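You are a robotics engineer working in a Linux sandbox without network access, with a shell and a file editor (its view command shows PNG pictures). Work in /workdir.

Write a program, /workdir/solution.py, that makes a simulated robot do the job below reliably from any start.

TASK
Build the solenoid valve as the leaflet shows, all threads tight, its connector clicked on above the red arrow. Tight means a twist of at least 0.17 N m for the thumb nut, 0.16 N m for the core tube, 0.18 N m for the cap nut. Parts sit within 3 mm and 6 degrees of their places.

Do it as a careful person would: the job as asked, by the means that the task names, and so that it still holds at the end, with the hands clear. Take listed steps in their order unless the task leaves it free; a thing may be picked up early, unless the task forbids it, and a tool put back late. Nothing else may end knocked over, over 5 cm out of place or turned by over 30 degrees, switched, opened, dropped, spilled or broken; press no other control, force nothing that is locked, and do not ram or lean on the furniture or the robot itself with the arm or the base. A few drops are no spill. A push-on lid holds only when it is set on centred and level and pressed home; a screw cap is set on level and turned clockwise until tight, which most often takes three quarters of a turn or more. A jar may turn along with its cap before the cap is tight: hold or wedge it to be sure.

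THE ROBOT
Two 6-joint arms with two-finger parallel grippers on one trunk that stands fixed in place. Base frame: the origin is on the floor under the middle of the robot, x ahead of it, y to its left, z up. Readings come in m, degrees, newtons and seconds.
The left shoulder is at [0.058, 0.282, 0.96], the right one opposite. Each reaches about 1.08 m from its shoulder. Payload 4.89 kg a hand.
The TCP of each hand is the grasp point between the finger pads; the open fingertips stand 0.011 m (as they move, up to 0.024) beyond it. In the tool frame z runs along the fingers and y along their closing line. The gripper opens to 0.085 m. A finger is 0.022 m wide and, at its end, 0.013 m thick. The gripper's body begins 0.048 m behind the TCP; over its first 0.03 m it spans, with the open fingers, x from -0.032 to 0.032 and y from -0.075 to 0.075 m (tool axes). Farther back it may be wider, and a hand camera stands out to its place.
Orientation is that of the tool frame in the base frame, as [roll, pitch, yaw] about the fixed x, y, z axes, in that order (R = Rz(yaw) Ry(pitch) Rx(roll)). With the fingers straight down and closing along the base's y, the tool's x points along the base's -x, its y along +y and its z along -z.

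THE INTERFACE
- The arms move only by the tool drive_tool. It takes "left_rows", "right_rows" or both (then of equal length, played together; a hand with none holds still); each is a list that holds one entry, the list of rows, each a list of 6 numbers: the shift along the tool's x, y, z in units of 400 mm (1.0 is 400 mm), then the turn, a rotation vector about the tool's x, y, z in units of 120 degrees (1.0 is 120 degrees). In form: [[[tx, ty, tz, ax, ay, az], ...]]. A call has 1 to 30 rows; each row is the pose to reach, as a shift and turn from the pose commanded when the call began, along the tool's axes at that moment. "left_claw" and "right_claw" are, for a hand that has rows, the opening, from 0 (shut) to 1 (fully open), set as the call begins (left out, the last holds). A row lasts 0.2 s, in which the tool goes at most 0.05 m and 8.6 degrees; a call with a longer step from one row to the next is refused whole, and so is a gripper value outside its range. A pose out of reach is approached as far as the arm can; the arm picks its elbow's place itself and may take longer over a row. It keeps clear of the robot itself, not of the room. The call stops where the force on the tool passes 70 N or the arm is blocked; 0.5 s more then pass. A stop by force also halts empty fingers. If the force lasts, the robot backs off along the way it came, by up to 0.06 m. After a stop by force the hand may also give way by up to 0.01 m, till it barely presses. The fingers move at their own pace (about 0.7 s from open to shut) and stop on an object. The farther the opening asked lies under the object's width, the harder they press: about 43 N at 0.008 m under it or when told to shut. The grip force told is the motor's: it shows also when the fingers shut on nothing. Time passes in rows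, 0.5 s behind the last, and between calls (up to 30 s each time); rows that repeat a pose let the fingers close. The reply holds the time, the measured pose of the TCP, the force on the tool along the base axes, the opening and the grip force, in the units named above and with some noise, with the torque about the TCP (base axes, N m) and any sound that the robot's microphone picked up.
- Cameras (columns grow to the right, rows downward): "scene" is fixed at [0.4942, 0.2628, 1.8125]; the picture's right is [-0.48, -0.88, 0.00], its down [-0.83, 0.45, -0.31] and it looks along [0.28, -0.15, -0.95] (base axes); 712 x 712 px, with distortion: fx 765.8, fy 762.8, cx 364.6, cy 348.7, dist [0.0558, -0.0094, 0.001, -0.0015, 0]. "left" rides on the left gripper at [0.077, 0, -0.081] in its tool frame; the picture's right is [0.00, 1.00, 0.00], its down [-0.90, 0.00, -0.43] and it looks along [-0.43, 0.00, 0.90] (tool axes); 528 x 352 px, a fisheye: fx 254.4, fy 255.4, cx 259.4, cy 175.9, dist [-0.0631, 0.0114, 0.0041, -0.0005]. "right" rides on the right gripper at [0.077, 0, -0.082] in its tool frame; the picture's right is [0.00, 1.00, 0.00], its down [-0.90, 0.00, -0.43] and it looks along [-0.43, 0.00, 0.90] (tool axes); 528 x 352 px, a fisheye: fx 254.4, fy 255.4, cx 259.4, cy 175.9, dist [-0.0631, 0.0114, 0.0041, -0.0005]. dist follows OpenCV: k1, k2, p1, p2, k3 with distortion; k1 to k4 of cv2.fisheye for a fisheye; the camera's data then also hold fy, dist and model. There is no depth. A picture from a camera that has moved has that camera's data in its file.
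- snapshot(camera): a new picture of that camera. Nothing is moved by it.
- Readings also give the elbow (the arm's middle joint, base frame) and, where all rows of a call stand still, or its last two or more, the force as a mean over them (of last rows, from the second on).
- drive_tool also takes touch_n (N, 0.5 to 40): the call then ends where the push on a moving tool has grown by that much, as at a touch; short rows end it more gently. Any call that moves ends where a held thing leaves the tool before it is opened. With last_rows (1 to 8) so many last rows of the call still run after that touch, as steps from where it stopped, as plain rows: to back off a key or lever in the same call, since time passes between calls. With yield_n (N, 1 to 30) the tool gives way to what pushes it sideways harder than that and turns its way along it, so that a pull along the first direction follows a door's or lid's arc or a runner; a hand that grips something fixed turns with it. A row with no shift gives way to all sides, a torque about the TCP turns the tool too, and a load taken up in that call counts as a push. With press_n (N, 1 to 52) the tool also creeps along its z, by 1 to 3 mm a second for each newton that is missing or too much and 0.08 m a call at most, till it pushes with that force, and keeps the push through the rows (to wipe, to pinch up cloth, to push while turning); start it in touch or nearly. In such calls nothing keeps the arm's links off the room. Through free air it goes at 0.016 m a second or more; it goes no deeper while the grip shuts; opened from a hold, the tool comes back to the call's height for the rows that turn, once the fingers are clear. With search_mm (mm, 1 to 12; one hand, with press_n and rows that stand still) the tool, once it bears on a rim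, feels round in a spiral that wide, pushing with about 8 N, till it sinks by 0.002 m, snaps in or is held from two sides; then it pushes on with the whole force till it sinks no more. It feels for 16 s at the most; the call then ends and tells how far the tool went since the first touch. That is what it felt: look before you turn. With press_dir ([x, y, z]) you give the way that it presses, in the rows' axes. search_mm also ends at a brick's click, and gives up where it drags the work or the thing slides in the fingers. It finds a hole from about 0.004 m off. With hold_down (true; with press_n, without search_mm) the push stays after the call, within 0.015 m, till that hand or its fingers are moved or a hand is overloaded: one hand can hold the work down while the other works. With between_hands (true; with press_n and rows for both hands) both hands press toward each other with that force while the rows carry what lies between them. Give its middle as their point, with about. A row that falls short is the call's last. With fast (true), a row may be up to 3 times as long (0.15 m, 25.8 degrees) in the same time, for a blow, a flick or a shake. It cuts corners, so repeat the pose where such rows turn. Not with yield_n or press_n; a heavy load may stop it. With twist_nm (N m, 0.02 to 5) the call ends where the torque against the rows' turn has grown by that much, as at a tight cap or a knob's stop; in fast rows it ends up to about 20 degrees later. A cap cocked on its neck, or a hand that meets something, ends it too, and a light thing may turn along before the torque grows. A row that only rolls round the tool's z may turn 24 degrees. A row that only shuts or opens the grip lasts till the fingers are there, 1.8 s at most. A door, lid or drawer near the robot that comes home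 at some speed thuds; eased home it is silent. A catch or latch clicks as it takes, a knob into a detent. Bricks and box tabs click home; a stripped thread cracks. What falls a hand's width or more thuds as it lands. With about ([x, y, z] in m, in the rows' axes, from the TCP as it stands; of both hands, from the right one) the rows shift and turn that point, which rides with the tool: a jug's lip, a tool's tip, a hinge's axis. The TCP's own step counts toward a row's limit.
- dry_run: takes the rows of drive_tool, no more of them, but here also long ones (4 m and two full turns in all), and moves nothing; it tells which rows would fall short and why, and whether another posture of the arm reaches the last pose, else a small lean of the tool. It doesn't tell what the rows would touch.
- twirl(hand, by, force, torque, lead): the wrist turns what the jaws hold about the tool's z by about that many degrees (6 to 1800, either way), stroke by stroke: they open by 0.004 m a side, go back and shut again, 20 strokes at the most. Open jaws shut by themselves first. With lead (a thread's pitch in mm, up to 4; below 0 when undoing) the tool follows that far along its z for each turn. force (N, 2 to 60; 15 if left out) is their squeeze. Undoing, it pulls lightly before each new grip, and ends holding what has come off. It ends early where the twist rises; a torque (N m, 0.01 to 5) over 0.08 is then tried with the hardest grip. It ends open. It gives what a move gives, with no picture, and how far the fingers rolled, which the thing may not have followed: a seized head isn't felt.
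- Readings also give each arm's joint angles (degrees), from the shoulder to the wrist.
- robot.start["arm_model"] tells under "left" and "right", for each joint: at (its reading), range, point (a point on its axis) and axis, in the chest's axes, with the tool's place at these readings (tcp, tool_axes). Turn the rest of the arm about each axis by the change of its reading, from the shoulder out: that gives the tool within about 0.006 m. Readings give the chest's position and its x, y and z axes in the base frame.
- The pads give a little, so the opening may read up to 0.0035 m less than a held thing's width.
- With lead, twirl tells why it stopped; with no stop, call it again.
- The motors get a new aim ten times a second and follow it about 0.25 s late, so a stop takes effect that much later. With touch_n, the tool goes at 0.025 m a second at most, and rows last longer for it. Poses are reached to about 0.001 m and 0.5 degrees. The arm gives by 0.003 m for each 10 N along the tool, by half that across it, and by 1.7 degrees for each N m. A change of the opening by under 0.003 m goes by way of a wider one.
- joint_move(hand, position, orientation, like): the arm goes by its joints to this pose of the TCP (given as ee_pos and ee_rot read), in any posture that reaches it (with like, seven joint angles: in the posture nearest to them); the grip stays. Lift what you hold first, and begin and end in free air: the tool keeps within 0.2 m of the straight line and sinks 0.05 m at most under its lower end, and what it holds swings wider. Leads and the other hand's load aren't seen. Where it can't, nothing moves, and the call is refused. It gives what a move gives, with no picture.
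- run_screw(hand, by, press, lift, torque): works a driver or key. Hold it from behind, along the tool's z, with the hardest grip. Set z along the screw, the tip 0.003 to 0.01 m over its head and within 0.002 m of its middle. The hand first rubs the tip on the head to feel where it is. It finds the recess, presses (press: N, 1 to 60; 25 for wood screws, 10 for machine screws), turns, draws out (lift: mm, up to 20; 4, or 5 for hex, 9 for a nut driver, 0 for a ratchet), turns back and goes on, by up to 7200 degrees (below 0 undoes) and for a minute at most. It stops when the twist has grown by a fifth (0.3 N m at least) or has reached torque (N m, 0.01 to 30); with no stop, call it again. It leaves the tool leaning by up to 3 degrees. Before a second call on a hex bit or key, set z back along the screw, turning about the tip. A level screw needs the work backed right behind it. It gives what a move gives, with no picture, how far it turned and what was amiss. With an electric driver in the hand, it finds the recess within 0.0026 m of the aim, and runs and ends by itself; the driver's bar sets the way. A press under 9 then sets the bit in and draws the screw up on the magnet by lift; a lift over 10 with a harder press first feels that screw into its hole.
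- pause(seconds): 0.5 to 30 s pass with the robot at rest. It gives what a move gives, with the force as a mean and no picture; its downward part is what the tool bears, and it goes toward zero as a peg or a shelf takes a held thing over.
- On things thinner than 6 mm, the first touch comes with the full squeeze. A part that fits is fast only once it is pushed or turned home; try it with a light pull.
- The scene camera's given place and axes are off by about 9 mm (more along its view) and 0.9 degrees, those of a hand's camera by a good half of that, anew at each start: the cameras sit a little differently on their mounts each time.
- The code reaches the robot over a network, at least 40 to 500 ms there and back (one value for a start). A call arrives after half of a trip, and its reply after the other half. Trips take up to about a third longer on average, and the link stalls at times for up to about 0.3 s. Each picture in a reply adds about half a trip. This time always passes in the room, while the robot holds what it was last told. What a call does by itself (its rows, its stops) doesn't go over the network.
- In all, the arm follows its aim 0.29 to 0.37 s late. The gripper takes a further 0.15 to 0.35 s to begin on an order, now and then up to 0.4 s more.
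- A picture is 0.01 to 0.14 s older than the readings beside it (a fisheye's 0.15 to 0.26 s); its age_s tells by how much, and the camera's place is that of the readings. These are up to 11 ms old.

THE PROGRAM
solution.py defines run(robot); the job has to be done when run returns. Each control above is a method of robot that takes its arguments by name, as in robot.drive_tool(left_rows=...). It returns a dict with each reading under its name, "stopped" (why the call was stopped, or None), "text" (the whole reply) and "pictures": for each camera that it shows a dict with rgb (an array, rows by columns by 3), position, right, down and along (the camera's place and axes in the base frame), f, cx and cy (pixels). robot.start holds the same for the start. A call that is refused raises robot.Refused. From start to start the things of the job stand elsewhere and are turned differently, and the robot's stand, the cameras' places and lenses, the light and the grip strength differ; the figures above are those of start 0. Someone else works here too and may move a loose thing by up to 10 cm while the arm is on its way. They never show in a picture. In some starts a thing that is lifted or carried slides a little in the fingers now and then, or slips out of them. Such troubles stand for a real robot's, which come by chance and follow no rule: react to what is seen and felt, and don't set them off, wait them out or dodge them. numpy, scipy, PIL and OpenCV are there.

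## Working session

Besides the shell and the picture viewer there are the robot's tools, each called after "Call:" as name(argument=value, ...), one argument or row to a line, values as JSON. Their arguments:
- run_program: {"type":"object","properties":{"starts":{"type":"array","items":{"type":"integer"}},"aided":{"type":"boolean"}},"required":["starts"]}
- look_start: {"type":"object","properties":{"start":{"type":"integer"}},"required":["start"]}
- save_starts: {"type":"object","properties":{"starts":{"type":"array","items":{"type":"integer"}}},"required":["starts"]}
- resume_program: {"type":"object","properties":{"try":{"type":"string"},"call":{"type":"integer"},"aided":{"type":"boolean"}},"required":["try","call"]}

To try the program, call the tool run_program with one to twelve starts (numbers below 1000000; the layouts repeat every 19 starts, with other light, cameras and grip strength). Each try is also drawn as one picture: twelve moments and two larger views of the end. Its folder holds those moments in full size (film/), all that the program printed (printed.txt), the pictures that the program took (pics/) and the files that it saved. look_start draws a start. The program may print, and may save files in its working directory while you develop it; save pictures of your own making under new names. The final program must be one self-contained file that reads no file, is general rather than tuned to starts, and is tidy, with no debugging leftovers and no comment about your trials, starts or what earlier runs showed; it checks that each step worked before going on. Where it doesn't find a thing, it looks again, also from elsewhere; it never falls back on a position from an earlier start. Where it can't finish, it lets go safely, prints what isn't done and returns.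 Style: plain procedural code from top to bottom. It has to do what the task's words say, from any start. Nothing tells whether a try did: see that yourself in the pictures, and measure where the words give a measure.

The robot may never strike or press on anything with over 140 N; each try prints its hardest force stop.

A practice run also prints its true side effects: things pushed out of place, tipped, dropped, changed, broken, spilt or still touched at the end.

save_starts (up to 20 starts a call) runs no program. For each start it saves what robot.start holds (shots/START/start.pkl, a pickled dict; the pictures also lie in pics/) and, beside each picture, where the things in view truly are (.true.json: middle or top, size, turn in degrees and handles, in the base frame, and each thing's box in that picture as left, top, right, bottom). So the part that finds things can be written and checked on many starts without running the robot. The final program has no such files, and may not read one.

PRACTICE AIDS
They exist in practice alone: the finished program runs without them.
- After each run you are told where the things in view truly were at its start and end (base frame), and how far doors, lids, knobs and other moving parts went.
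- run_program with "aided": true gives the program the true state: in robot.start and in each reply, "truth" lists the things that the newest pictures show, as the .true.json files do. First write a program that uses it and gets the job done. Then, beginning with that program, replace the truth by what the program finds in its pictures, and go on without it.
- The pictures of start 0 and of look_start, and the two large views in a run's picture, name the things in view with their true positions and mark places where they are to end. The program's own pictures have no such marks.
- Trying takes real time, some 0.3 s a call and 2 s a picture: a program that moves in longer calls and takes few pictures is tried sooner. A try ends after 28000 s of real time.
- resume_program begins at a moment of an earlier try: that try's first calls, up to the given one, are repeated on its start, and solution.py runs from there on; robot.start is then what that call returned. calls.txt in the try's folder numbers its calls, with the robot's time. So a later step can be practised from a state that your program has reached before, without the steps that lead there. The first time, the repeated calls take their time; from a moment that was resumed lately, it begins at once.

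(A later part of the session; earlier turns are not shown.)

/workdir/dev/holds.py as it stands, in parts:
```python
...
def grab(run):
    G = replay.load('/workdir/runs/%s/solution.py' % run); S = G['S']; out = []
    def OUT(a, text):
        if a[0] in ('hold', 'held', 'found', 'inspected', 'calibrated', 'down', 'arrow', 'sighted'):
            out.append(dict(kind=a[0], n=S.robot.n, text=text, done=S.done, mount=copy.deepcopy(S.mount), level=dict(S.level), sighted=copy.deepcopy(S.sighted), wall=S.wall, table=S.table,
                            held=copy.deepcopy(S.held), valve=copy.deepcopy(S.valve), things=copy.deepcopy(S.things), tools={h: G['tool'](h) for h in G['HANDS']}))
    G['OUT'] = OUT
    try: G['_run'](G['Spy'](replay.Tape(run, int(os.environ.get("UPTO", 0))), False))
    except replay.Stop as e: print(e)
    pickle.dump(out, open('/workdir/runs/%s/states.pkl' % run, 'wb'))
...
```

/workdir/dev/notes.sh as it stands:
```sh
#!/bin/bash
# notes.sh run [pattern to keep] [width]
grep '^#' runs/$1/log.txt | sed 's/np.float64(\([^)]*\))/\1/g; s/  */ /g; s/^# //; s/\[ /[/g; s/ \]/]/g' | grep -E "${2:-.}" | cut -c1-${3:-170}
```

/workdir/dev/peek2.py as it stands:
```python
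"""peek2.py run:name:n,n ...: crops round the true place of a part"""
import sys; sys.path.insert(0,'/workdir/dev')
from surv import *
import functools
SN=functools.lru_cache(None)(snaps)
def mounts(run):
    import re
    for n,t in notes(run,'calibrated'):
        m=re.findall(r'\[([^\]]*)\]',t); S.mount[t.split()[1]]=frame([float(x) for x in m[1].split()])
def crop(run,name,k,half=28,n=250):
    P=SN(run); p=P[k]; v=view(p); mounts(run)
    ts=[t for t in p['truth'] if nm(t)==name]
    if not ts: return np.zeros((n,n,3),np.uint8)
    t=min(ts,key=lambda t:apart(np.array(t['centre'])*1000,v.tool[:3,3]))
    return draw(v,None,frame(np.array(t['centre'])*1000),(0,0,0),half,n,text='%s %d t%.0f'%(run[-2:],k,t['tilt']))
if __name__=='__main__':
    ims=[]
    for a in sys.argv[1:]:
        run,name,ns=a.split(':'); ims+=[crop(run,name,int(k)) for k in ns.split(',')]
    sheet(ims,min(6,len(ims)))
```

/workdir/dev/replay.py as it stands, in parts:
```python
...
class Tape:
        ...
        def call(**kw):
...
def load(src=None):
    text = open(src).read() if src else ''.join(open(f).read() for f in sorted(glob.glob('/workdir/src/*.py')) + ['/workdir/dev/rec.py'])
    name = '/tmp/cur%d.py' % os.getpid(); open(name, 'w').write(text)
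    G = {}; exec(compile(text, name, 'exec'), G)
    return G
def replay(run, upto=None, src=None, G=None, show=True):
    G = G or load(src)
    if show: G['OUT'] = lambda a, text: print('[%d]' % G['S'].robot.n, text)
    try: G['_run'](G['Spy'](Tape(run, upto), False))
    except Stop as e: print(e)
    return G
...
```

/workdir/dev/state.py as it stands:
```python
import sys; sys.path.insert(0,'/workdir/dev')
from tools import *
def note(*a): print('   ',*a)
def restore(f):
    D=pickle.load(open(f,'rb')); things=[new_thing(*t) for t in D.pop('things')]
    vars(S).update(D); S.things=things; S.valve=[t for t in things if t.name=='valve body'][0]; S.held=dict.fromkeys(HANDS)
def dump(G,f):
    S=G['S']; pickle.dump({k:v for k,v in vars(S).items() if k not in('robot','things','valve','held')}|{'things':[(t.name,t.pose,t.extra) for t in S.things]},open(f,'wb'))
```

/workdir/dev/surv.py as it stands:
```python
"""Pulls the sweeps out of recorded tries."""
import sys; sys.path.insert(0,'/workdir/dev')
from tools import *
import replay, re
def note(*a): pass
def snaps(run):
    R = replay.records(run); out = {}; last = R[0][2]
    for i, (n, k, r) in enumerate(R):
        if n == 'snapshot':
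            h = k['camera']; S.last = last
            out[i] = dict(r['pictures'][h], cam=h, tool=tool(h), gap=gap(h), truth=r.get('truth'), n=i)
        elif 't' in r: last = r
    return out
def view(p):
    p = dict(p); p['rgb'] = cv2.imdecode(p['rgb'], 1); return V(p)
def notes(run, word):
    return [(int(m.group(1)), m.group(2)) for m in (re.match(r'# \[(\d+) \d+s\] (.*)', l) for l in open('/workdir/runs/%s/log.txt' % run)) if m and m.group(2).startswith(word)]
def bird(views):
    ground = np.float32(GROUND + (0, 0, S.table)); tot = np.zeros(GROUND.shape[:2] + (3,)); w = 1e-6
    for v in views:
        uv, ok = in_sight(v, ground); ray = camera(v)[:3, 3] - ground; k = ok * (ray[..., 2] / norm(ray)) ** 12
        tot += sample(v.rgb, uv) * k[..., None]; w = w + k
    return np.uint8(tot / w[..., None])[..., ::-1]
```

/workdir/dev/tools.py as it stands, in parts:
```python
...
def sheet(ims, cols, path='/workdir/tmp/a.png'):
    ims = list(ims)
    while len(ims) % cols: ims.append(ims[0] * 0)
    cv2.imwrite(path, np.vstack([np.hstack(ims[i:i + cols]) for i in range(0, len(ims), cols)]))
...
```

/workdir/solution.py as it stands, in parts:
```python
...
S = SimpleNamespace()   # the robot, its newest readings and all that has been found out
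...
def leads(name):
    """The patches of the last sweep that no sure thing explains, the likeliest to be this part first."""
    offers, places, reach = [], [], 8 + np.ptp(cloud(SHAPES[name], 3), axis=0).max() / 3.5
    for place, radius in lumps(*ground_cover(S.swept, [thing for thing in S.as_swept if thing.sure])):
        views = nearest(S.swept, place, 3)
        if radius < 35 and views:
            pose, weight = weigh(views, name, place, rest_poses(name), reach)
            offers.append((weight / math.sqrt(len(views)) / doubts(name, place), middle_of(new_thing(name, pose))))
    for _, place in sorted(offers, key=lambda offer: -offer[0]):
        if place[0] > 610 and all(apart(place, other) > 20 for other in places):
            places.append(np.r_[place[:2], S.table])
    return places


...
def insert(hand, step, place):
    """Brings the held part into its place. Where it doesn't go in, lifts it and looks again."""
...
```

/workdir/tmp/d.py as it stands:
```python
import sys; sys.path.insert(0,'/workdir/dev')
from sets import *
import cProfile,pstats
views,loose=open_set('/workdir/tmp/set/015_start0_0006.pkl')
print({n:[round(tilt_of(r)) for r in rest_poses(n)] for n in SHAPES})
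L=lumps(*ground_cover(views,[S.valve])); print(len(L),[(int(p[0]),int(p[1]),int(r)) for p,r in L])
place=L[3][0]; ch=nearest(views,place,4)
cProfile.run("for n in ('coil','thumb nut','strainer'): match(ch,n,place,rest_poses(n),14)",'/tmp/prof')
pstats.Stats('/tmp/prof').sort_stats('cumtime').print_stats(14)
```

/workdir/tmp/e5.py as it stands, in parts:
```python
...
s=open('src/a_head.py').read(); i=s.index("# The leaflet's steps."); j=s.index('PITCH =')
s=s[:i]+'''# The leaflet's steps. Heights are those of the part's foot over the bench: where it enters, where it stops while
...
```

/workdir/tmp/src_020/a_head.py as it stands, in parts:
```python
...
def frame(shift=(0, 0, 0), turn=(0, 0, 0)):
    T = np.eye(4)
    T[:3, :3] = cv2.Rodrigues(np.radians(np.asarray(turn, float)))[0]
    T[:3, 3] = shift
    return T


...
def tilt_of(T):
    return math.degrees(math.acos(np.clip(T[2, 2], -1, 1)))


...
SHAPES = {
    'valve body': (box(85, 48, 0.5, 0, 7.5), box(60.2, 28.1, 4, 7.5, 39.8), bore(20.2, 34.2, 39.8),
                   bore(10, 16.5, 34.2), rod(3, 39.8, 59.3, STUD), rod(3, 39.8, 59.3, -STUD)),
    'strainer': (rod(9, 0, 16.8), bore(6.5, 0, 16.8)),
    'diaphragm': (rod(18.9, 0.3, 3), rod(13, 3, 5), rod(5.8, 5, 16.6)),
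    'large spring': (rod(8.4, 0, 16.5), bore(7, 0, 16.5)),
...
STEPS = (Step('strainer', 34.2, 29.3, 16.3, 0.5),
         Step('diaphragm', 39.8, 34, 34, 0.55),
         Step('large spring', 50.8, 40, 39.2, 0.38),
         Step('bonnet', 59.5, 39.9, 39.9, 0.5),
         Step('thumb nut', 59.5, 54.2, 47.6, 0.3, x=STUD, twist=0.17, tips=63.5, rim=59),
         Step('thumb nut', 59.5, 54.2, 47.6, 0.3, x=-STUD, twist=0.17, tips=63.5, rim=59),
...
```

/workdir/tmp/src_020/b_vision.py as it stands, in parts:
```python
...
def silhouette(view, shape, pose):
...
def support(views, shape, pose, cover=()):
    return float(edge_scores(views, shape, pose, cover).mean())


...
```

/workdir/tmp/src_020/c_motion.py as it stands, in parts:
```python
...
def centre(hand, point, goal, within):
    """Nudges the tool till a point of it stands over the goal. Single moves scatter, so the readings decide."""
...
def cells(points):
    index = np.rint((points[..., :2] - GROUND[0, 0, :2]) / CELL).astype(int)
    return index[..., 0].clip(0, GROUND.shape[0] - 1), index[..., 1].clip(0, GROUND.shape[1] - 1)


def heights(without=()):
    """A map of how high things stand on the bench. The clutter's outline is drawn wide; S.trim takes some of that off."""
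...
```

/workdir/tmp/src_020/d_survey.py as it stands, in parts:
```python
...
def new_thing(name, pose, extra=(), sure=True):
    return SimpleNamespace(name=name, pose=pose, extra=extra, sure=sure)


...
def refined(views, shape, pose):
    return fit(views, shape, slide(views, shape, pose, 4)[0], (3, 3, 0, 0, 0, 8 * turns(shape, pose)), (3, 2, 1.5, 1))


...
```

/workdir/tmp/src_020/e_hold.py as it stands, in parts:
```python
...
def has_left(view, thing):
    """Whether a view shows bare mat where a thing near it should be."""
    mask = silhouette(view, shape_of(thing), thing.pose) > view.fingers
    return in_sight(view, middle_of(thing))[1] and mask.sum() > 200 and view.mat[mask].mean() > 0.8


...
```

```bash
cd /workdir; for r in 79 83 84 85 87 88 89 90 91 94; do echo == $r $(tail -1 runs/020_start$r/log.txt | cut -c1-60); dev/notes.sh 020_start$r 'TROUBLE|searched|drag' 135 | sed 's/stopped in row/row/; s/the commanded pose.*//' | head -22; done
```

```text
== 79 # rss 447 cpu 616
[174 405s] TROUBLE thumb nut the thumb nut is not where it seemed to be 
[272 848s] searched thumb nut [1027.23 168.87 740.] True 
[278 865s] searched thumb nut [1125.6 466.7 740.] False 
[284 882s] searched thumb nut [1022.33 244.26 740.] True 
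[290 899s] searched thumb nut [1036.38 220.41 740.] True 
[296 917s] searched thumb nut [708.13 121.71 740.] True 
[296 917s] TROUBLE thumb nut no way to take hold of the thumb nut 
[333 1034s] searched thumb nut [1106.06 445.01 740.] True 
[339 1052s] searched thumb nut [708.95 122.69 740.] True 
[345 1070s] searched thumb nut [1021.71 248.91 740.] True 
[351 1086s] searched thumb nut [1107.54 468.9 740.] True 
[357 1104s] searched thumb nut [1036.77 173.75 740.] True 
[357 1104s] TROUBLE thumb nut no way to take hold of the thumb nut 
[397 1230s] searched thumb nut [708.52 122.03 740.] True 
[403 1248s] searched thumb nut [1101.33 392.33 740.] True 
[409 1267s] searched thumb nut [1027.27 169.75 740.] True 
[415 1284s] searched thumb nut [1105.05 461.01 740.] True 
[421 1301s] searched thumb nut [1022.49 252.06 740.] True 
[421 1301s] TROUBLE thumb nut no way to take hold of the thumb nut 
[470 1465s] searched thumb nut [1036.48 221.5 740.] True 
[476 1483s] searched thumb nut [1022.48 245.2 740.] True 
[482 1501s] searched thumb nut [708.28 122.14 740.] True 
== 83 # rss 426 cpu 339
[193 420s] TROUBLE thumb nut the right hand was stopped: row 12 (right hand): the held thing left the tool; the commanded po
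[390 1164s] TROUBLE core tube the fingers met something at the core tube 
[427 1270s] searched core tube [626.14 -105.12 740.] True 
[434 1292s] searched core tube [1004.56 19.81 740.] False 
[440 1308s] searched core tube [998.88 102.67 740.] False 
[446 1323s] searched core tube [989.82 132.5 740.] False 
[452 1339s] searched core tube [697.98 88.8 740.] False 
[559 1680s] TROUBLE cap nut the right hand was stopped: row 15 (right hand): the held thing left the tool; the commanded pos
== 84 # rss 428 cpu 720
[89 262s] TROUBLE strainer the left hand was stopped: row 13 (left hand): the held thing left the tool; 
[126 383s] searched strainer [638.41 124.29 740.] False 
[132 401s] searched strainer [887.45 154.07 740.] True 
[221 650s] TROUBLE large spring no way to take hold of the large spring 
[258 775s] searched large spring [1108.93 307.51 740.] False 
[264 793s] searched large spring [1108.78 378.6 740.] False 
[270 810s] searched large spring [661.21 468.39 740.] True 
[277 833s] searched large spring [685.06 -424.84 740.] False 
[284 856s] searched large spring [1024.01 30.51 740.] True 
[305 918s] TROUBLE large spring the large spring is not gripped as meant 
[342 1035s] searched large spring [1015.91 207.3 740.] True 
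[349 1059s] searched large spring [970.23 -333.26 740.] False 
[355 1076s] searched large spring [1034.4 -2.12 740.] True 
[362 1100s] searched large spring [1036.54 19.68 740.] True 
[368 1121s] searched large spring [661. 467.91 740.] True 
[368 1121s] TROUBLE large spring no way to take hold of the large spring 
[418 1302s] searched large spring [1016.39 207.4 740.] True 
[425 1326s] searched large spring [635.89 -64.59 740.] True 
[432 1349s] searched large spring [638. 105.77 740.] True 
[439 1371s] searched large spring [1046.26 -102.08 740.] True 
[445 1389s] searched large spring [889.36 -169.54 740.] False 
[471 1478s] TROUBLE large spring the large spring is not where it seemed to be 
== 85 # rss 308 cpu 154
== 87 # rss 431 cpu 599
[154 362s] TROUBLE bonnet the left hand was stopped: row 11 (left hand): the held thing left the tool; 
[311 1065s] searched plunger [1097.91 407.23 740.] True 
[317 1081s] searched plunger [1030.61 137.1 740.] True 
[324 1103s] searched plunger [993.04 -285.16 740.] False 
[331 1126s] searched plunger [647.13 554.74 740.] False 
[338 1149s] searched plunger [930.33 -163.61 740.] False 
[338 1149s] TROUBLE plunger no way to take hold of the plunger 
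[375 1264s] searched plunger [1099.05 -254.95 740.] True 
[415 1384s] TROUBLE plunger the right hand was stopped: row 27 (right hand): the held thing left the tool; the commanded pos
[453 1490s] searched plunger [747.94 -148.3 740.] True 
[453 1490s] TROUBLE plunger no way to take hold of the plunger 
[503 1644s] searched plunger [747.59 -148.36 740.] True 
[510 1667s] searched plunger [1029.61 137.44 740.] True 
[516 1683s] searched plunger [1137.75 142.49 740.] False 
[522 1699s] searched plunger [1103.77 393.51 740.] True 
[528 1715s] searched plunger [674.19 559.47 740.] False 
[528 1715s] TROUBLE plunger no way to take hold of the plunger 
[577 1870s] searched plunger [1113.96 365.94 740.] True 
[584 1891s] searched plunger [747.72 -148.65 740.] True 
[591 1914s] searched plunger [1113.05 412.9 740.] True 
[597 1930s] searched plunger [653.73 608.57 740.] False 
[604 1950s] searched plunger [650.97 -559.59 740.] False 
== 88 # rss 418 cpu 208
[510 1683s] TROUBLE connector the connector does not sit in its place 
== 89 # rss 413 cpu 292
[68 162s] drag right 52 170 -24 [881.41 -17.27 775.43 178.66 -15.] 
[83 231s] drag left 28 170 0 [857.8 -17.32 772.25 -19.07 0.] 
[107 296s] drag left 10 160 -8 [844.85 -16.5 769.88 -18.94 0.] 
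[122 333s] drag left 10 150 0 [839.27 -13.42 768.96 -23.16 0.] 
[136 368s] TROUBLE strainer the valve does not come into reach 
[276 693s] TROUBLE thumb nut the thumb nut is not where it seemed to be 
== 90 # rss 428 cpu 353
[302 1015s] searched small spring [610.75 518.6 740.] True 
[309 1037s] searched small spring [973.27 -396.58 740.] True 
[315 1053s] searched small spring [752.86 -304.34 740.] True 
[321 1069s] searched small spring [906.56 -36.46 740.] True 
[327 1085s] searched small spring [1126.95 -466.61 740.] False 
[331 1095s] TROUBLE small spring the coil ring is not where it was 
[368 1203s] searched small spring [968.48 -170.35 740.] True 
[374 1220s] searched small spring [1005.82 -392.74 740.] True 
[380 1235s] searched small spring [959.7 -236.34 740.] True 
[386 1252s] searched small spring [753.31 -302.92 740.] True 
[392 1269s] searched small spring [972.59 -136.67 740.] True 
[392 1269s] TROUBLE small spring no way to take hold of the small spring 
[430 1391s] searched small spring [613.31 515.73 740.] True 
[437 1414s] searched small spring [983.67 -406.2 740.] True 
[443 1431s] searched small spring [751.81 -304.76 740.] True 
[449 1448s] searched small spring [981.12 -173.86 740.] True 
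[455 1465s] searched small spring [1126.83 -465.07 740.] False 
[468 1501s] TROUBLE small spring the small spring is not gripped as meant 
[517 1640s] searched small spring [972.15 -396.03 740.] True 
[523 1655s] searched small spring [751.94 -303.54 740.] True 
[529 1671s] searched small spring [892.67 -40.53 740.] True 
[536 1692s] searched small spring [610.71 518.88 740.] True 
== 91 # rss 441 cpu 993
[69 172s] drag right 16 180 0 [870.23 -93.31 773.03 3.72 0.] 
[83 238s] drag right 10 150 0 [861.12 -92.79 772.11 4.11 0.] 
[149 407s] TROUBLE diaphragm the diaphragm is not where it seemed to be 
[669 2264s] TROUBLE connector no way to take hold of the connector 
[719 2450s] searched connector [683.28 -125.04 740.] True 
[726 2477s] searched connector [1065.94 268.88 740.] True 
[732 2498s] searched connector [1040.26 195.01 740.] True 
[738 2520s] searched connector [1091.07 415.19 740.] True 
[744 2541s] searched connector [1021.92 63.55 740.] True 
[744 2541s] TROUBLE connector no way to take hold of the connector 
[794 2729s] searched connector [683.62 -124.69 740.] True 
[801 2755s] searched connector [1020.15 63.3 740.] True 
[807 2776s] searched connector [1012.48 123.92 740.] True 
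[815 2802s] searched connector [1002.84 -13.17 740.] True 
[822 2828s] searched connector [1090.26 439.07 740.] False 
[822 2828s] TROUBLE connector no way to take hold of the connector 
[876 3019s] searched connector [683.51 -123.86 740.] True 
[883 3044s] searched connector [1096.21 458.9 740.] True 
[889 3066s] searched connector [1016.14 47.6 740.] True 
[896 3091s] searched connector [616.14 -207.8 740.] False 
[903 3116s] searched connector [1001.3 125.34 740.] True 
[903 3116s] TROUBLE connector no way to take hold of the connector 
== 94 # rss 433 cpu 337
[112 278s] TROUBLE large spring the bonnet is not where it was 
[150 391s] searched large spring [965.8 184.41 740.] True 
[157 412s] searched large spring [775.48 -187.24 740.] True 
[164 432s] searched large spring [628.67 174.17 740.] True 
[170 449s] searched large spring [958.6 220.85 740.] True 
[177 470s] searched large spring [765.23 -297.81 740.] True 
[177 470s] TROUBLE large spring no way to take hold of the large spring 
[215 589s] searched large spring [1088.4 42.94 740.] True 
[221 605s] searched large spring [628.59 175.52 740.] True 
[228 626s] searched large spring [789.69 -187.32 740.] True 
[235 648s] searched large spring [979.69 96.93 740.] True 
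[241 664s] searched large spring [691.37 18.48 740.] False 
```

```bash
cd /workdir; dev/notes.sh 020_start79 '' 150 | awk -F'[][ ]' '$2>=165 && $2<=300' | grep -v 'down\|hold \|valve \[' | cut -c1-140 | head -60
```

```text
[170 398s] inspected bonnet [-0.02 0.18 0.81] tilt 0.3 yaw 0.8 [0.68 0.66 0.41 0.34 0.25] 0.68 <true [799. 173. 780.] yaw 91 tilt 0>
[170 398s] plan thumb nut build left [708.54 121.95 773.96 -50. 0.] -40.0 None 
[174 405s] examined thumb nut 44.86 0.44 0.98 [-54.13 -23.38 -3.32 3.67 -17.57 -14.02 -23.23] 
[174 405s] TROUBLE thumb nut the thumb nut is not where it seemed to be 
[204 469s] seen valve body 0.51 [799.07 173.84 740.] 91 0 <true [800. 173. 740.] yaw 91 tilt 0>
[204 469s] seen coil ring 0.75 [749.67 -312.79 740.] 0 0 <true [750. -313. 740.] yaw -136 tilt 0>
[204 469s] seen block 0.63 [703.95 -169.27 740.] 90 0 
[204 469s] seen coil 0.6 [908.02 -217.04 740.] -155 0 <true [907. -216. 740.] yaw -154 tilt 0>
[204 469s] seen plunger 0.54 [905.94 -56.07 740.] 0 0 <true [904. -55. 740.] yaw -23 tilt 0>
[204 469s] seen core tube 0.54 [794.76 -48.67 740.] 0 0 <true [793. -48. 740.] yaw -95 tilt 0>
[204 469s] seen connector 0.52 [803.26 -222.7 740.] 165 0 <true [802. -223. 740.] yaw 163 tilt 0>
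[204 469s] seen thumb nut 0.41 [691.67 322.83 740.] 0 0 <true [692. 322. 740.] yaw 167 tilt 0>
[204 469s] seen cap nut 0.36 [1042.34 -393.31 740.] 0 0 <true [1037. -392. 740.] yaw 56 tilt 0>
[204 469s] seen small spring 0.34 [828.26 -161.87 740.] 0 0 <true [826. -161. 740.] yaw -117 tilt 0>
[204 469s] plan thumb nut build left [691.67 322.83 773.96 0. 0.] -10.0 None 
[213 525s] sighted left [799.22 173.71 738.95] 90.53 0.61 <true [800. 173. 740.] yaw 91 tilt 0>
[213 525s] arrow 152 0 
[221 548s] examined thumb nut 150.08 0.56 0.97 [-109.13 -29.21 7.16 -0.7 -38.4 -14.84 -40.53] 
[221 548s] found thumb nut [691.79 323.24 738.95] -0.0 0 <true [692. 322. 740.] yaw 167 tilt 0>
[221 548s] plan thumb nut build left [691.79 323.24 772.91 0. 0.] -10.0 None 
[225 558s] held thumb nut [-0.82 0. 33.75] 24.0 23.7 
[261 798s] screwed thumb nut 7 9.0 the twist at the wrist rose to the torque asked for 
[266 806s] inspected thumb nut [-0.08 -0.27 0.28] tilt 0.3 yaw 0.0 [0.68 0.61 0.29 0.29 0.21] 0.68 <true [799. 221. 788.] yaw 134 tilt 0>
[272 848s] examined thumb nut 51.12 0.35 0.98 [] 
[272 848s] searched thumb nut [1027.23 168.87 740.] True 
[278 865s] examined thumb nut 13.66 0.25 0.85 [] 
[278 865s] searched thumb nut [1125.6 466.7 740.] False 
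[284 882s] examined thumb nut 59.76 0.39 0.93 [] 
[284 882s] searched thumb nut [1022.33 244.26 740.] True 
[290 899s] examined thumb nut 50.75 0.36 0.9 [] 
[290 899s] searched thumb nut [1036.38 220.41 740.] True 
[296 917s] examined thumb nut 123.49 0.6 0.95 [-35.92 -13.6 -12.51 -26.53] 
[296 917s] searched thumb nut [708.13 121.71 740.] True 
```

```bash
cd /workdir; for r in 79 84 87 90 91 94 83; do dev/notes.sh 020_start$r 'examined|searched' 200 | grep -B1 searched | grep -v '^--' | paste - - | sed 's/examined//; s/\[[0-9]* [0-9]*s\] searched [a-z ]*//; s/ 740\.\]/]/; s/\.[0-9]* / /4g' | awk -v r=$r '{print r, $0}' | cut -c1-120; done | grep True | sed 's/ [0-9]*s\]//' | awk '{k=$1 $3 $4; if (c[k]++<14) print}' | head -90
```

```text
79 [272  thumb nut 51.12 0.35 0.98 [] 	[1027 168.87] True 
79 [284  thumb nut 59.76 0.39 0.93 [] 	[1022 244.26] True 
79 [290  thumb nut 50.75 0.36 0.9 [] 	[1036 220.41] True 
79 [296  thumb nut 123.49 0.6 0.95 [-35 -13 -12 -26.53] 	[708 121.71] True 
79 [333  thumb nut 61.04 0.39 0.98 [] 	[1106 445.01] True 
79 [339  thumb nut 118.08 0.59 0.95 [-41 -15 -11 -18 -25.07] 	[708 122.69] True 
79 [345  thumb nut 57.12 0.38 0.94 [] 	[1021 248.91] True 
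79 [351  thumb nut 76.17 0.42 0.98 [] 	[1107 468.9] True 
79 [357  thumb nut 46.35 0.34 0.98 [] 	[1036 173.75] True 
79 [397  thumb nut 121.58 0.6 0.96 [-34 -5 -10 -21.07] 	[708 122.03] True 
79 [403  thumb nut 63.68 0.39 0.95 [] 	[1101 392.33] True 
79 [409  thumb nut 52.8 0.36 0.98 [] 	[1027 169.75] True 
79 [415  thumb nut 50.32 0.36 0.98 [] 	[1105 461.01] True 
79 [421  thumb nut 35.89 0.32 0.91 [] 	[1022 252.06] True 
84 [132  strainer 75.0 0.55 0.94 [-53 -56 -0 -13 -17 -52 -42 -7 14 -15.79] 	[887 154.07] True 
84 [270  large spring 36.77 0.35 0.78 [5 6 -10 -8 -16.19] 	[661 468.39] True 
84 [284  large spring 8.05 0.24 0.59 [-20.9] 	[1024 30.51] True 
84 [342  large spring 74.35 0.42 0.97 [-49 23 -7 -61 -46 -10 -23.09] 	[1015 207.3] True 
84 [355  large spring 37.13 0.34 0.83 [] 	[1034 -2.12] True 
84 [362  large spring 15.31 0.3 0.54 [-21.37] 	[1036 19.68] True 
84 [368  large spring 35.95 0.35 0.77 [2 6 -7 -7 -15.67] 	[661 467.91] True 
84 [418  large spring 68.99 0.41 0.96 [-48 20 -12 -56 -40 -13 -28.42] 	[1016 207.4] True 
84 [425  large spring -4.46 0.18 0.9 [] 	[635 -64.59] True 
84 [432  large spring 18.3 0.28 0.88 [] 	[638 105.77] True 
84 [439  large spring 6.64 0.23 0.95 [] 	[1046 -102.08] True 
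84 [527  large spring 62.6 0.39 0.96 [-57 22 -16 -59 -48 -4 -24.76] 	[1015 208.26] True 
84 [547  large spring 8.89 0.24 0.59 [-22.52] 	[1023 30.33] True 
84 [752  small spring 13.66 0.29 0.77 [-5 -7.38] 	[661 467.16] True 
84 [759  small spring 28.03 0.32 1.0 [-35 -18.05] 	[686 -424.79] True 
84 [772  small spring 4.27 0.23 0.6 [] 	[1021 29.89] True 
87 [311  plunger 22.68 0.35 0.56 [] 	[1097 407.23] True 
87 [317  plunger 21.6 0.33 0.59 [] 	[1030 137.1] True 
87 [375  plunger 117.0 0.54 0.99 [25 -11 -35 -5 -85.83] 	[1099 -254.95] True 
87 [453  plunger 85.71 0.62 0.8 [-6 -12 -19 -46 -93.63] 	[747 -148.3] True 
87 [503  plunger 85.45 0.61 0.81 [-4 -11 -13 -49 -115.16] 	[747 -148.36] True 
87 [510  plunger 25.78 0.32 0.77 [] 	[1029 137.44] True 
87 [522  plunger 18.32 0.32 0.54 [] 	[1103 393.51] True 
87 [577  plunger 22.45 0.34 0.6 [] 	[1113 365.94] True 
87 [584  plunger 84.01 0.57 0.82 [-10 -10 -23 -54 -112.97] 	[747 -148.65] True 
87 [591  plunger 29.25 0.4 0.57 [] 	[1113 412.9] True 
87 [655  plunger 25.2 0.36 0.62 [] 	[1112 359.34] True 
87 [662  plunger 90.88 0.6 0.82 [-10 -11 -18 -54 -103.9] 	[748 -148.2] True 
87 [669  plunger 27.89 0.39 0.55 [] 	[1112 408.86] True 
90 [302  small spring 15.49 0.32 0.67 [-14 -10.04] 	[610 518.6] True 
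90 [309  small spring 3.31 0.22 0.84 [] 	[973 -396.58] True 
90 [315  small spring 46.94 0.4 1.0 [-37 -18.31] 	[752 -304.34] True 
90 [321  small spring -7.57 0.16 0.9 [] 	[906 -36.46] True 
90 [368  small spring 8.63 0.24 0.94 [] 	[968 -170.35] True 
90 [374  small spring -2.26 0.19 0.84 [] 	[1005 -392.74] True 
90 [380  small spring 7.22 0.25 0.69 [] 	[959 -236.34] True 
90 [386  small spring 39.43 0.37 0.99 [3 35.45] 	[753 -302.92] True 
90 [392  small spring 12.95 0.27 0.86 [] 	[972 -136.67] True 
90 [430  small spring 19.38 0.34 0.63 [-7 -8.79] 	[613 515.73] True 
90 [437  small spring -3.08 0.18 0.84 [-32 1 -23.33] 	[983 -406.2] True 
90 [443  small spring 41.17 0.38 1.0 [-8 -1 36.92] 	[751 -304.76] True 
90 [449  small spring 2.74 0.21 0.95 [] 	[981 -173.86] True 
90 [517  small spring 0.59 0.2 0.83 [] 	[972 -396.03] True 
91 [719  connector 232.72 0.66 0.99 [-10.77] 	[683 -125.04] True 
91 [726  connector 47.57 0.33 0.98 [] 	[1065 268.88] True 
91 [732  connector 19.48 0.31 0.62 [] 	[1040 195.01] True 
91 [738  connector 20.13 0.28 0.65 [] 	[1091 415.19] True 
91 [744  connector 47.08 0.44 0.66 [] 	[1021 63.55] True 
91 [794  connector 238.35 0.67 0.99 [-7.71] 	[683 -124.69] True 
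91 [801  connector 50.78 0.46 0.66 [] 	[1020 63.3] True 
91 [807  connector 33.77 0.32 0.77 [] 	[1012 123.92] True 
91 [815  connector 44.31 0.35 0.76 [] 	[1002 -13.17] True 
91 [876  connector 236.49 0.67 0.99 [-4.09] 	[683 -123.86] True 
91 [883  connector 17.58 0.31 0.5 [] 	[1096 458.9] True 
91 [889  connector 53.95 0.47 0.67 [] 	[1016 47.6] True 
91 [903  connector 31.02 0.32 0.78 [] 	[1001 125.34] True 
91 [957  connector 229.48 0.65 0.99 [-6.51] 	[683 -125.13] True 
91 [964  connector 24.68 0.31 0.73 [] 	[1047 195.56] True 
91 [970  connector 35.16 0.33 0.78 [] 	[1019 129.63] True 
91 [976  connector 25.67 0.3 0.63 [] 	[1090 434.99] True 
91 [1044  connector 243.95 0.68 0.99 [-0.02] 	[683 -124.67] True 
91 [1051  connector 32.98 0.33 0.78 [] 	[1012 123.24] True 
91 [1057  connector 19.2 0.27 0.68 [] 	[1091 413.47] True 
91 [1063  connector 52.38 0.46 0.67 [] 	[1021 61.27] True 
91 [1071  connector 41.48 0.34 0.76 [] 	[1002 -13.09] True 
94 [150  large spring 26.43 0.32 0.82 [] 	[965 184.41] True 
94 [157  large spring 2.14 0.21 0.84 [] 	[775 -187.24] True 
94 [164  large spring 62.01 0.39 1.0 [-29 -59 1 -28 -15.81] 	[628 174.17] True 
94 [170  large spring 34.95 0.33 0.97 [] 	[958 220.85] True 
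94 [177  large spring 23.33 0.29 0.92 [] 	[765 -297.81] True 
94 [215  large spring 3.54 0.21 0.86 [] 	[1088 42.94] True 
94 [221  large spring 61.96 0.39 1.0 [-30 -50 13 -34 -12.72] 	[628 175.52] True 
94 [228  large spring 2.21 0.21 0.89 [] 	[789 -187.32] True 
94 [235  large spring 4.38 0.22 0.87 [] 	[979 96.93] True 
83 [427  core tube 269.22 0.62 0.99 [-4 39.8] 	[626 -105.12] True 
```

```bash
cd /workdir; cat > dev/dumpat.py <<'E'
"""dumpat.py run call [call...]: replays and dumps the state at each trouble up to the last call."""
import sys; sys.path.insert(0,'/workdir/dev')
import replay, pickle
run=sys.argv[1]; G=replay.load('/workdir/runs/%s/solution.py'%run); S=G['S']
def out(a,text):
    if a[0]=='TROUBLE':
        D={k:v for k,v in vars(S).items() if k not in('robot','things','valve','held','swept','as_swept')}|{'things':[(t.name,t.pose,t.extra,t.sure) for t in S.things]}
        pickle.dump(D,open('/workdir/tmp/st_%s_%d.pkl'%(run.split('start')[1],S.robot.n),'wb')); print(S.robot.n,text,flush=True)
G['OUT']=out
replay.replay(run,int(sys.argv[2]),G=G,show=False)
E
export OMP_NUM_THREADS=1; ( (python3 dev/dumpat.py 020_start79 297; python3 dev/dumpat.py 020_start87 454) > tmp/da.log 2>&1 & (python3 dev/dumpat.py 020_start84 222; python3 dev/dumpat.py 020_start91 670) > tmp/db.log 2>&1 & ) ; cat > tmp/d6.py <<'E'
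import sys; sys.path.insert(0,'/workdir/dev')
from peek2 import *
ims=[]
for run,name,n in (('020_start79','thumb nut',174),('020_start89','thumb nut',276),('020_start91','diaphragm',149),('020_start84','large spring',471),('020_start90','coil ring',331),('020_start94','bonnet',112)):
    P=SN(run); ks=sorted(k for k in P if k<=n)[-2:]
    for k in ks:
        im=cv2.imdecode(P[k]['rgb'],1)[...,::-1].copy(); im=cv2.resize(np.uint8(255*(im/255)**0.8),None,fx=0.7,fy=0.7); cv2.putText(im,'%s %d %s'%(run[-2:],k,name),(3,15),0,0.5,(0,255,255),1); ims.append(im)
    print(run,[ (nm(t),t['centre']) for t in P[ks[-1]]['truth'] if nm(t)==name])
sheet(ims,4)
E
python3 tmp/d6.py; for a in 89:276 91:149 84:471 90:331 94:112; do dev/notes.sh 020_start${a%:*} 'plan|examined|TROUBLE' 140 | grep -B2 "^\[${a#*:} .*TROUBLE"; done
```

```text
020_start79 [('thumb nut', [0.708, 0.122, 0.751]), ('thumb nut', [0.692, 0.322, 0.751])]
020_start89 [('thumb nut', [0.912, 0.086, 0.751]), ('thumb nut', [0.703, 0.047, 0.751])]
020_start91 [('diaphragm', [0.793, 0.152, 0.748])]
020_start84 [('large spring', [1.014, 0.208, 0.748])]
020_start90 [('coil ring', [0.775, -0.284, 0.744])]
020_start94 [('bonnet', [0.82, 0.142, 0.755])]
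[272 686s] plan thumb nut build left [843.37 75.72 773.96 30. 0.] 10.0 None 
[276 693s] examined thumb nut 25.39 0.38 0.73 [4.75 -10.05 -25.62] 
[276 693s] TROUBLE thumb nut the thumb nut is not where it seemed to be 
[143 393s] plan diaphragm build right [701.43 179. 772.3 0. 0.] 10.0 None 
[149 407s] examined diaphragm -12.84 0.09 0.23 [] 
[149 407s] TROUBLE diaphragm the diaphragm is not where it seemed to be 
[462 1448s] plan large spring restage right [608.87 97.28 767.62 0.28 24.] None [730.1 242.71 761.41 -59.72 -66.] 
[471 1478s] examined large spring -9.56 0.17 0.84 [-73.85 -88.4 -48.94 -96.87 -123.7 -46.01 -22.24 -66.62] 
[471 1478s] TROUBLE large spring the large spring is not where it seemed to be 
[327 1085s] examined small spring 0.0 0.26 0.0 [] 
[327 1085s] plan small spring build right [752.06 -305.45 766.3 80. 0.] 80.0 None 
[331 1095s] TROUBLE small spring the coil ring is not where it was 
[92 235s] plan diaphragm build left [624.34 -65.44 772.76 -60. 0.] -50.0 None 
[107 264s] plan large spring build right [628.11 176.73 767.74 0. 0.] 20.0 None 
[112 278s] TROUBLE large spring the bonnet is not where it was 
```

View /workdir/tmp/a.png

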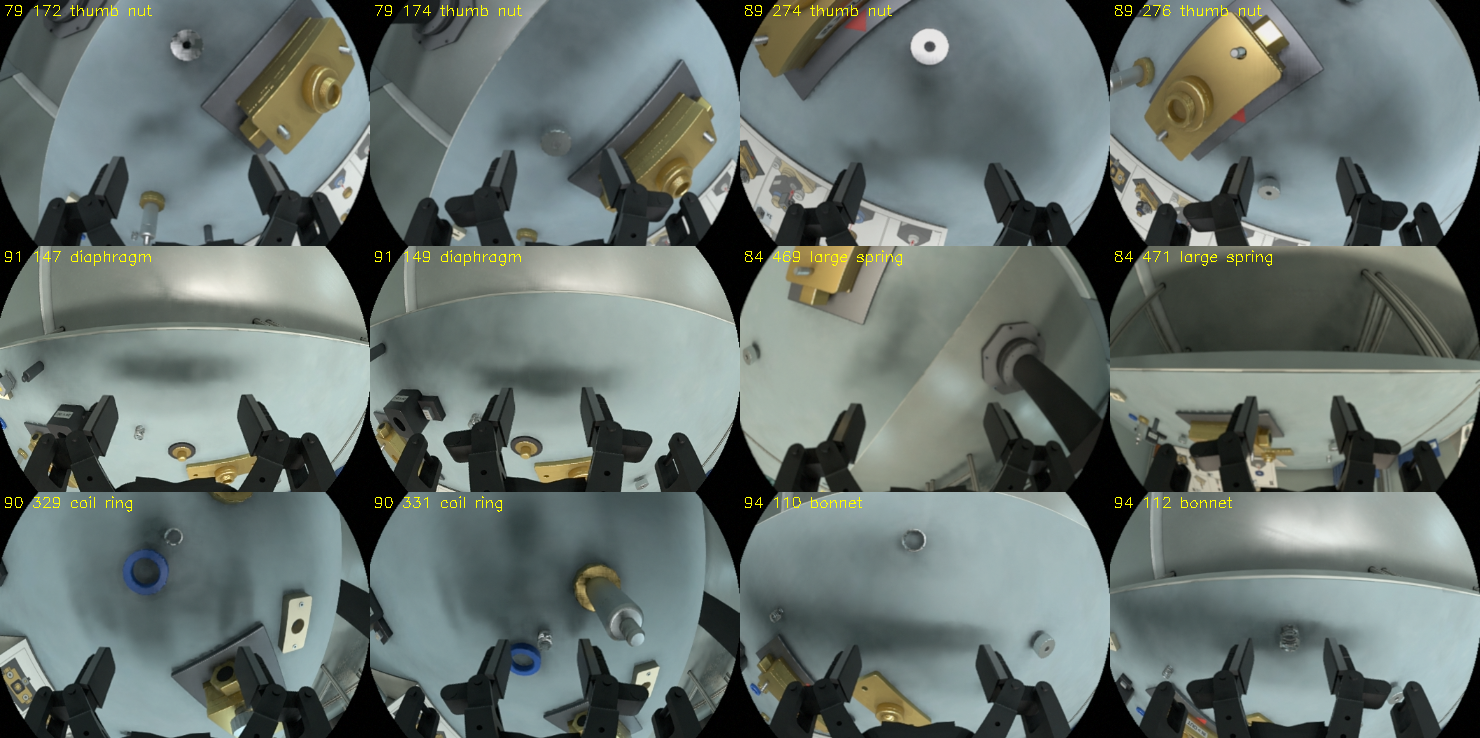

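```bash
cd /workdir; cat > tmp/d7.py <<'E'
import sys; sys.path.insert(0,'/workdir/dev')
from surv import *
def mounts(run):
    for n,t in notes(run,'calibrated'):
        m=re.findall(r'\[([^\]]*)\]',t); S.mount[t.split()[1]]=frame([float(x) for x in m[1].split()],[float(x) for x in m[3].split()])
    S.wall=float(notes(run,'wall')[-1][1].split()[1])-55
for run,name,n,p in (('020_start79','thumb nut',174,(708.5,122,739)),('020_start89','thumb nut',276,(843.4,75.7,739)),('020_start90','coil ring',331,(831,-242,739)),('020_start94','bonnet',112,(775,164,739))):
    P=snaps(run); mounts(run); vs=[view(P[k]) for k in sorted(k for k in P if k<=n)[-2:]]
    pose=frame(p,(0,0,27)); th=new_thing(name,pose)
    for v in vs:
        mask=silhouette(v,SHAPES[name],pose)>v.fingers
        q=refined([v],SHAPES[name],pose)
        print(run,name,'mat %.2f sup %.2f refined %.2f'%(v.mat[mask].mean(),support([v],SHAPES[name],pose),support([v],SHAPES[name],q)),has_left(v,th))
E
OMP_NUM_THREADS=1 python3 tmp/d7.py; cat tmp/da.log tmp/db.log
```

```text
020_start79 thumb nut mat 0.01 sup 0.34 refined 0.67 False
020_start79 thumb nut mat 0.84 sup 0.20 refined 0.18 True
020_start89 thumb nut mat 0.00 sup 0.91 refined 0.93 False
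020_start89 thumb nut mat 1.00 sup -0.01 refined 0.00 True
020_start90 coil ring mat 0.99 sup 0.00 refined 0.03 True
020_start90 coil ring mat nan sup 0.00 refined 0.00 False
020_start94 bonnet mat 0.85 sup -0.07 refined -0.04 True
020_start94 bonnet mat 1.00 sup 0.06 refined 0.08 False/workdir/tmp/d7.py:13: RuntimeWarning: Mean of empty slice.
  print(run,name,'mat %.2f sup %.2f refined %.2f'%(v.mat[mask].mean(),support([v],SHAPES[name],pose),support([v],SHAPES[name],q)),has_left(v,th))
numpy/_core/_methods.py:144: RuntimeWarning: invalid value encountered in scalar divide
  ret = ret.dtype.type(ret / rcount)
```

```bash
cd /workdir; sleep 200; cat tmp/da.log tmp/db.log; ls tmp/st_*
```

```text
174 TROUBLE thumb nut the thumb nut is not where it seemed to be 
296 TROUBLE thumb nut no way to take hold of the thumb nut 
end of tape at 298
89 TROUBLE strainer the left hand was stopped: stopped in row 13 (left hand): the held thing left the tool; the commanded pose is now the measured one 
221 TROUBLE large spring no way to take hold of the large spring 
end of tape at 223
tmp/st_79_174.pkl
tmp/st_79_296.pkl
tmp/st_84_221.pkl
tmp/st_84_89.pkl
```

```bash
cd /workdir; cat > dev/showmap.py <<'E'
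import sys; sys.path.insert(0,'/workdir/dev')
from state import *
def mapimg(centre,half=220,scale=1.1):
    tops=heights(); i,j=cells(np.array(centre[:2],float)); h=half//2
    crop=np.pad(tops,h)[i:i+2*h,j:j+2*h][::-1,::-1]
    im=cv2.applyColorMap(np.uint8(np.sqrt(crop/280).clip(0,1)*255),cv2.COLORMAP_JET); im[crop==0]=40
    return cv2.resize(im,None,fx=2*scale,fy=2*scale,interpolation=cv2.INTER_NEAREST)
E
cat > tmp/d8.py <<'E'
import sys; sys.path.insert(0,'/workdir/dev')
from showmap import *
ims=[]
for f in sys.argv[1:]:
    restore('tmp/st_%s.pkl'%f); step=STEPS[S.done]; S.trim=0
    print(f,step.name,S.tried[-3:],[(t.name,np.round(t.pose[:2,3]),round(tilt_of(t.pose)),t.sure) for t in S.things if t.name in (step.name,'block','valve body')])
    ims.append(mapimg(S.tried[-1][1]))
sheet(ims,len(ims))
E
python3 tmp/d8.py 79_296 84_221;  cat tmp/da.log tmp/db.log
```

```text
79_296 thumb nut [('thumb nut', array([708.54, 121.95, 752.53])), ('thumb nut', array([691.67, 322.83, 752.53])), ('thumb nut', array([1029.49,  167.51,  751.73]))] [('thumb nut', array([1019.,  164.]), 61, True), ('valve body', array([799., 174.]), 0, True), ('block', array([ 704., -169.]), 0, np.True_)]
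84_221 large spring [('strainer', array([885.93, 154.4 , 749.  ])), ('diaphragm', array([763.44, 297.14, 743.79])), ('large spring', array([1016.63,  207.53,  748.25]))] [('valve body', array([767.,  -7.]), 0, True), ('block', array([ 703., -270.]), 0, np.True_), ('large spring', array([1019.,  199.]), 90, np.True_)]
174 TROUBLE thumb nut the thumb nut is not where it seemed to be 
296 TROUBLE thumb nut no way to take hold of the thumb nut 
end of tape at 298
89 TROUBLE strainer the left hand was stopped: stopped in row 13 (left hand): the held thing left the tool; the commanded pose is now the measured one 
221 TROUBLE large spring no way to take hold of the large spring 
end of tape at 223
```

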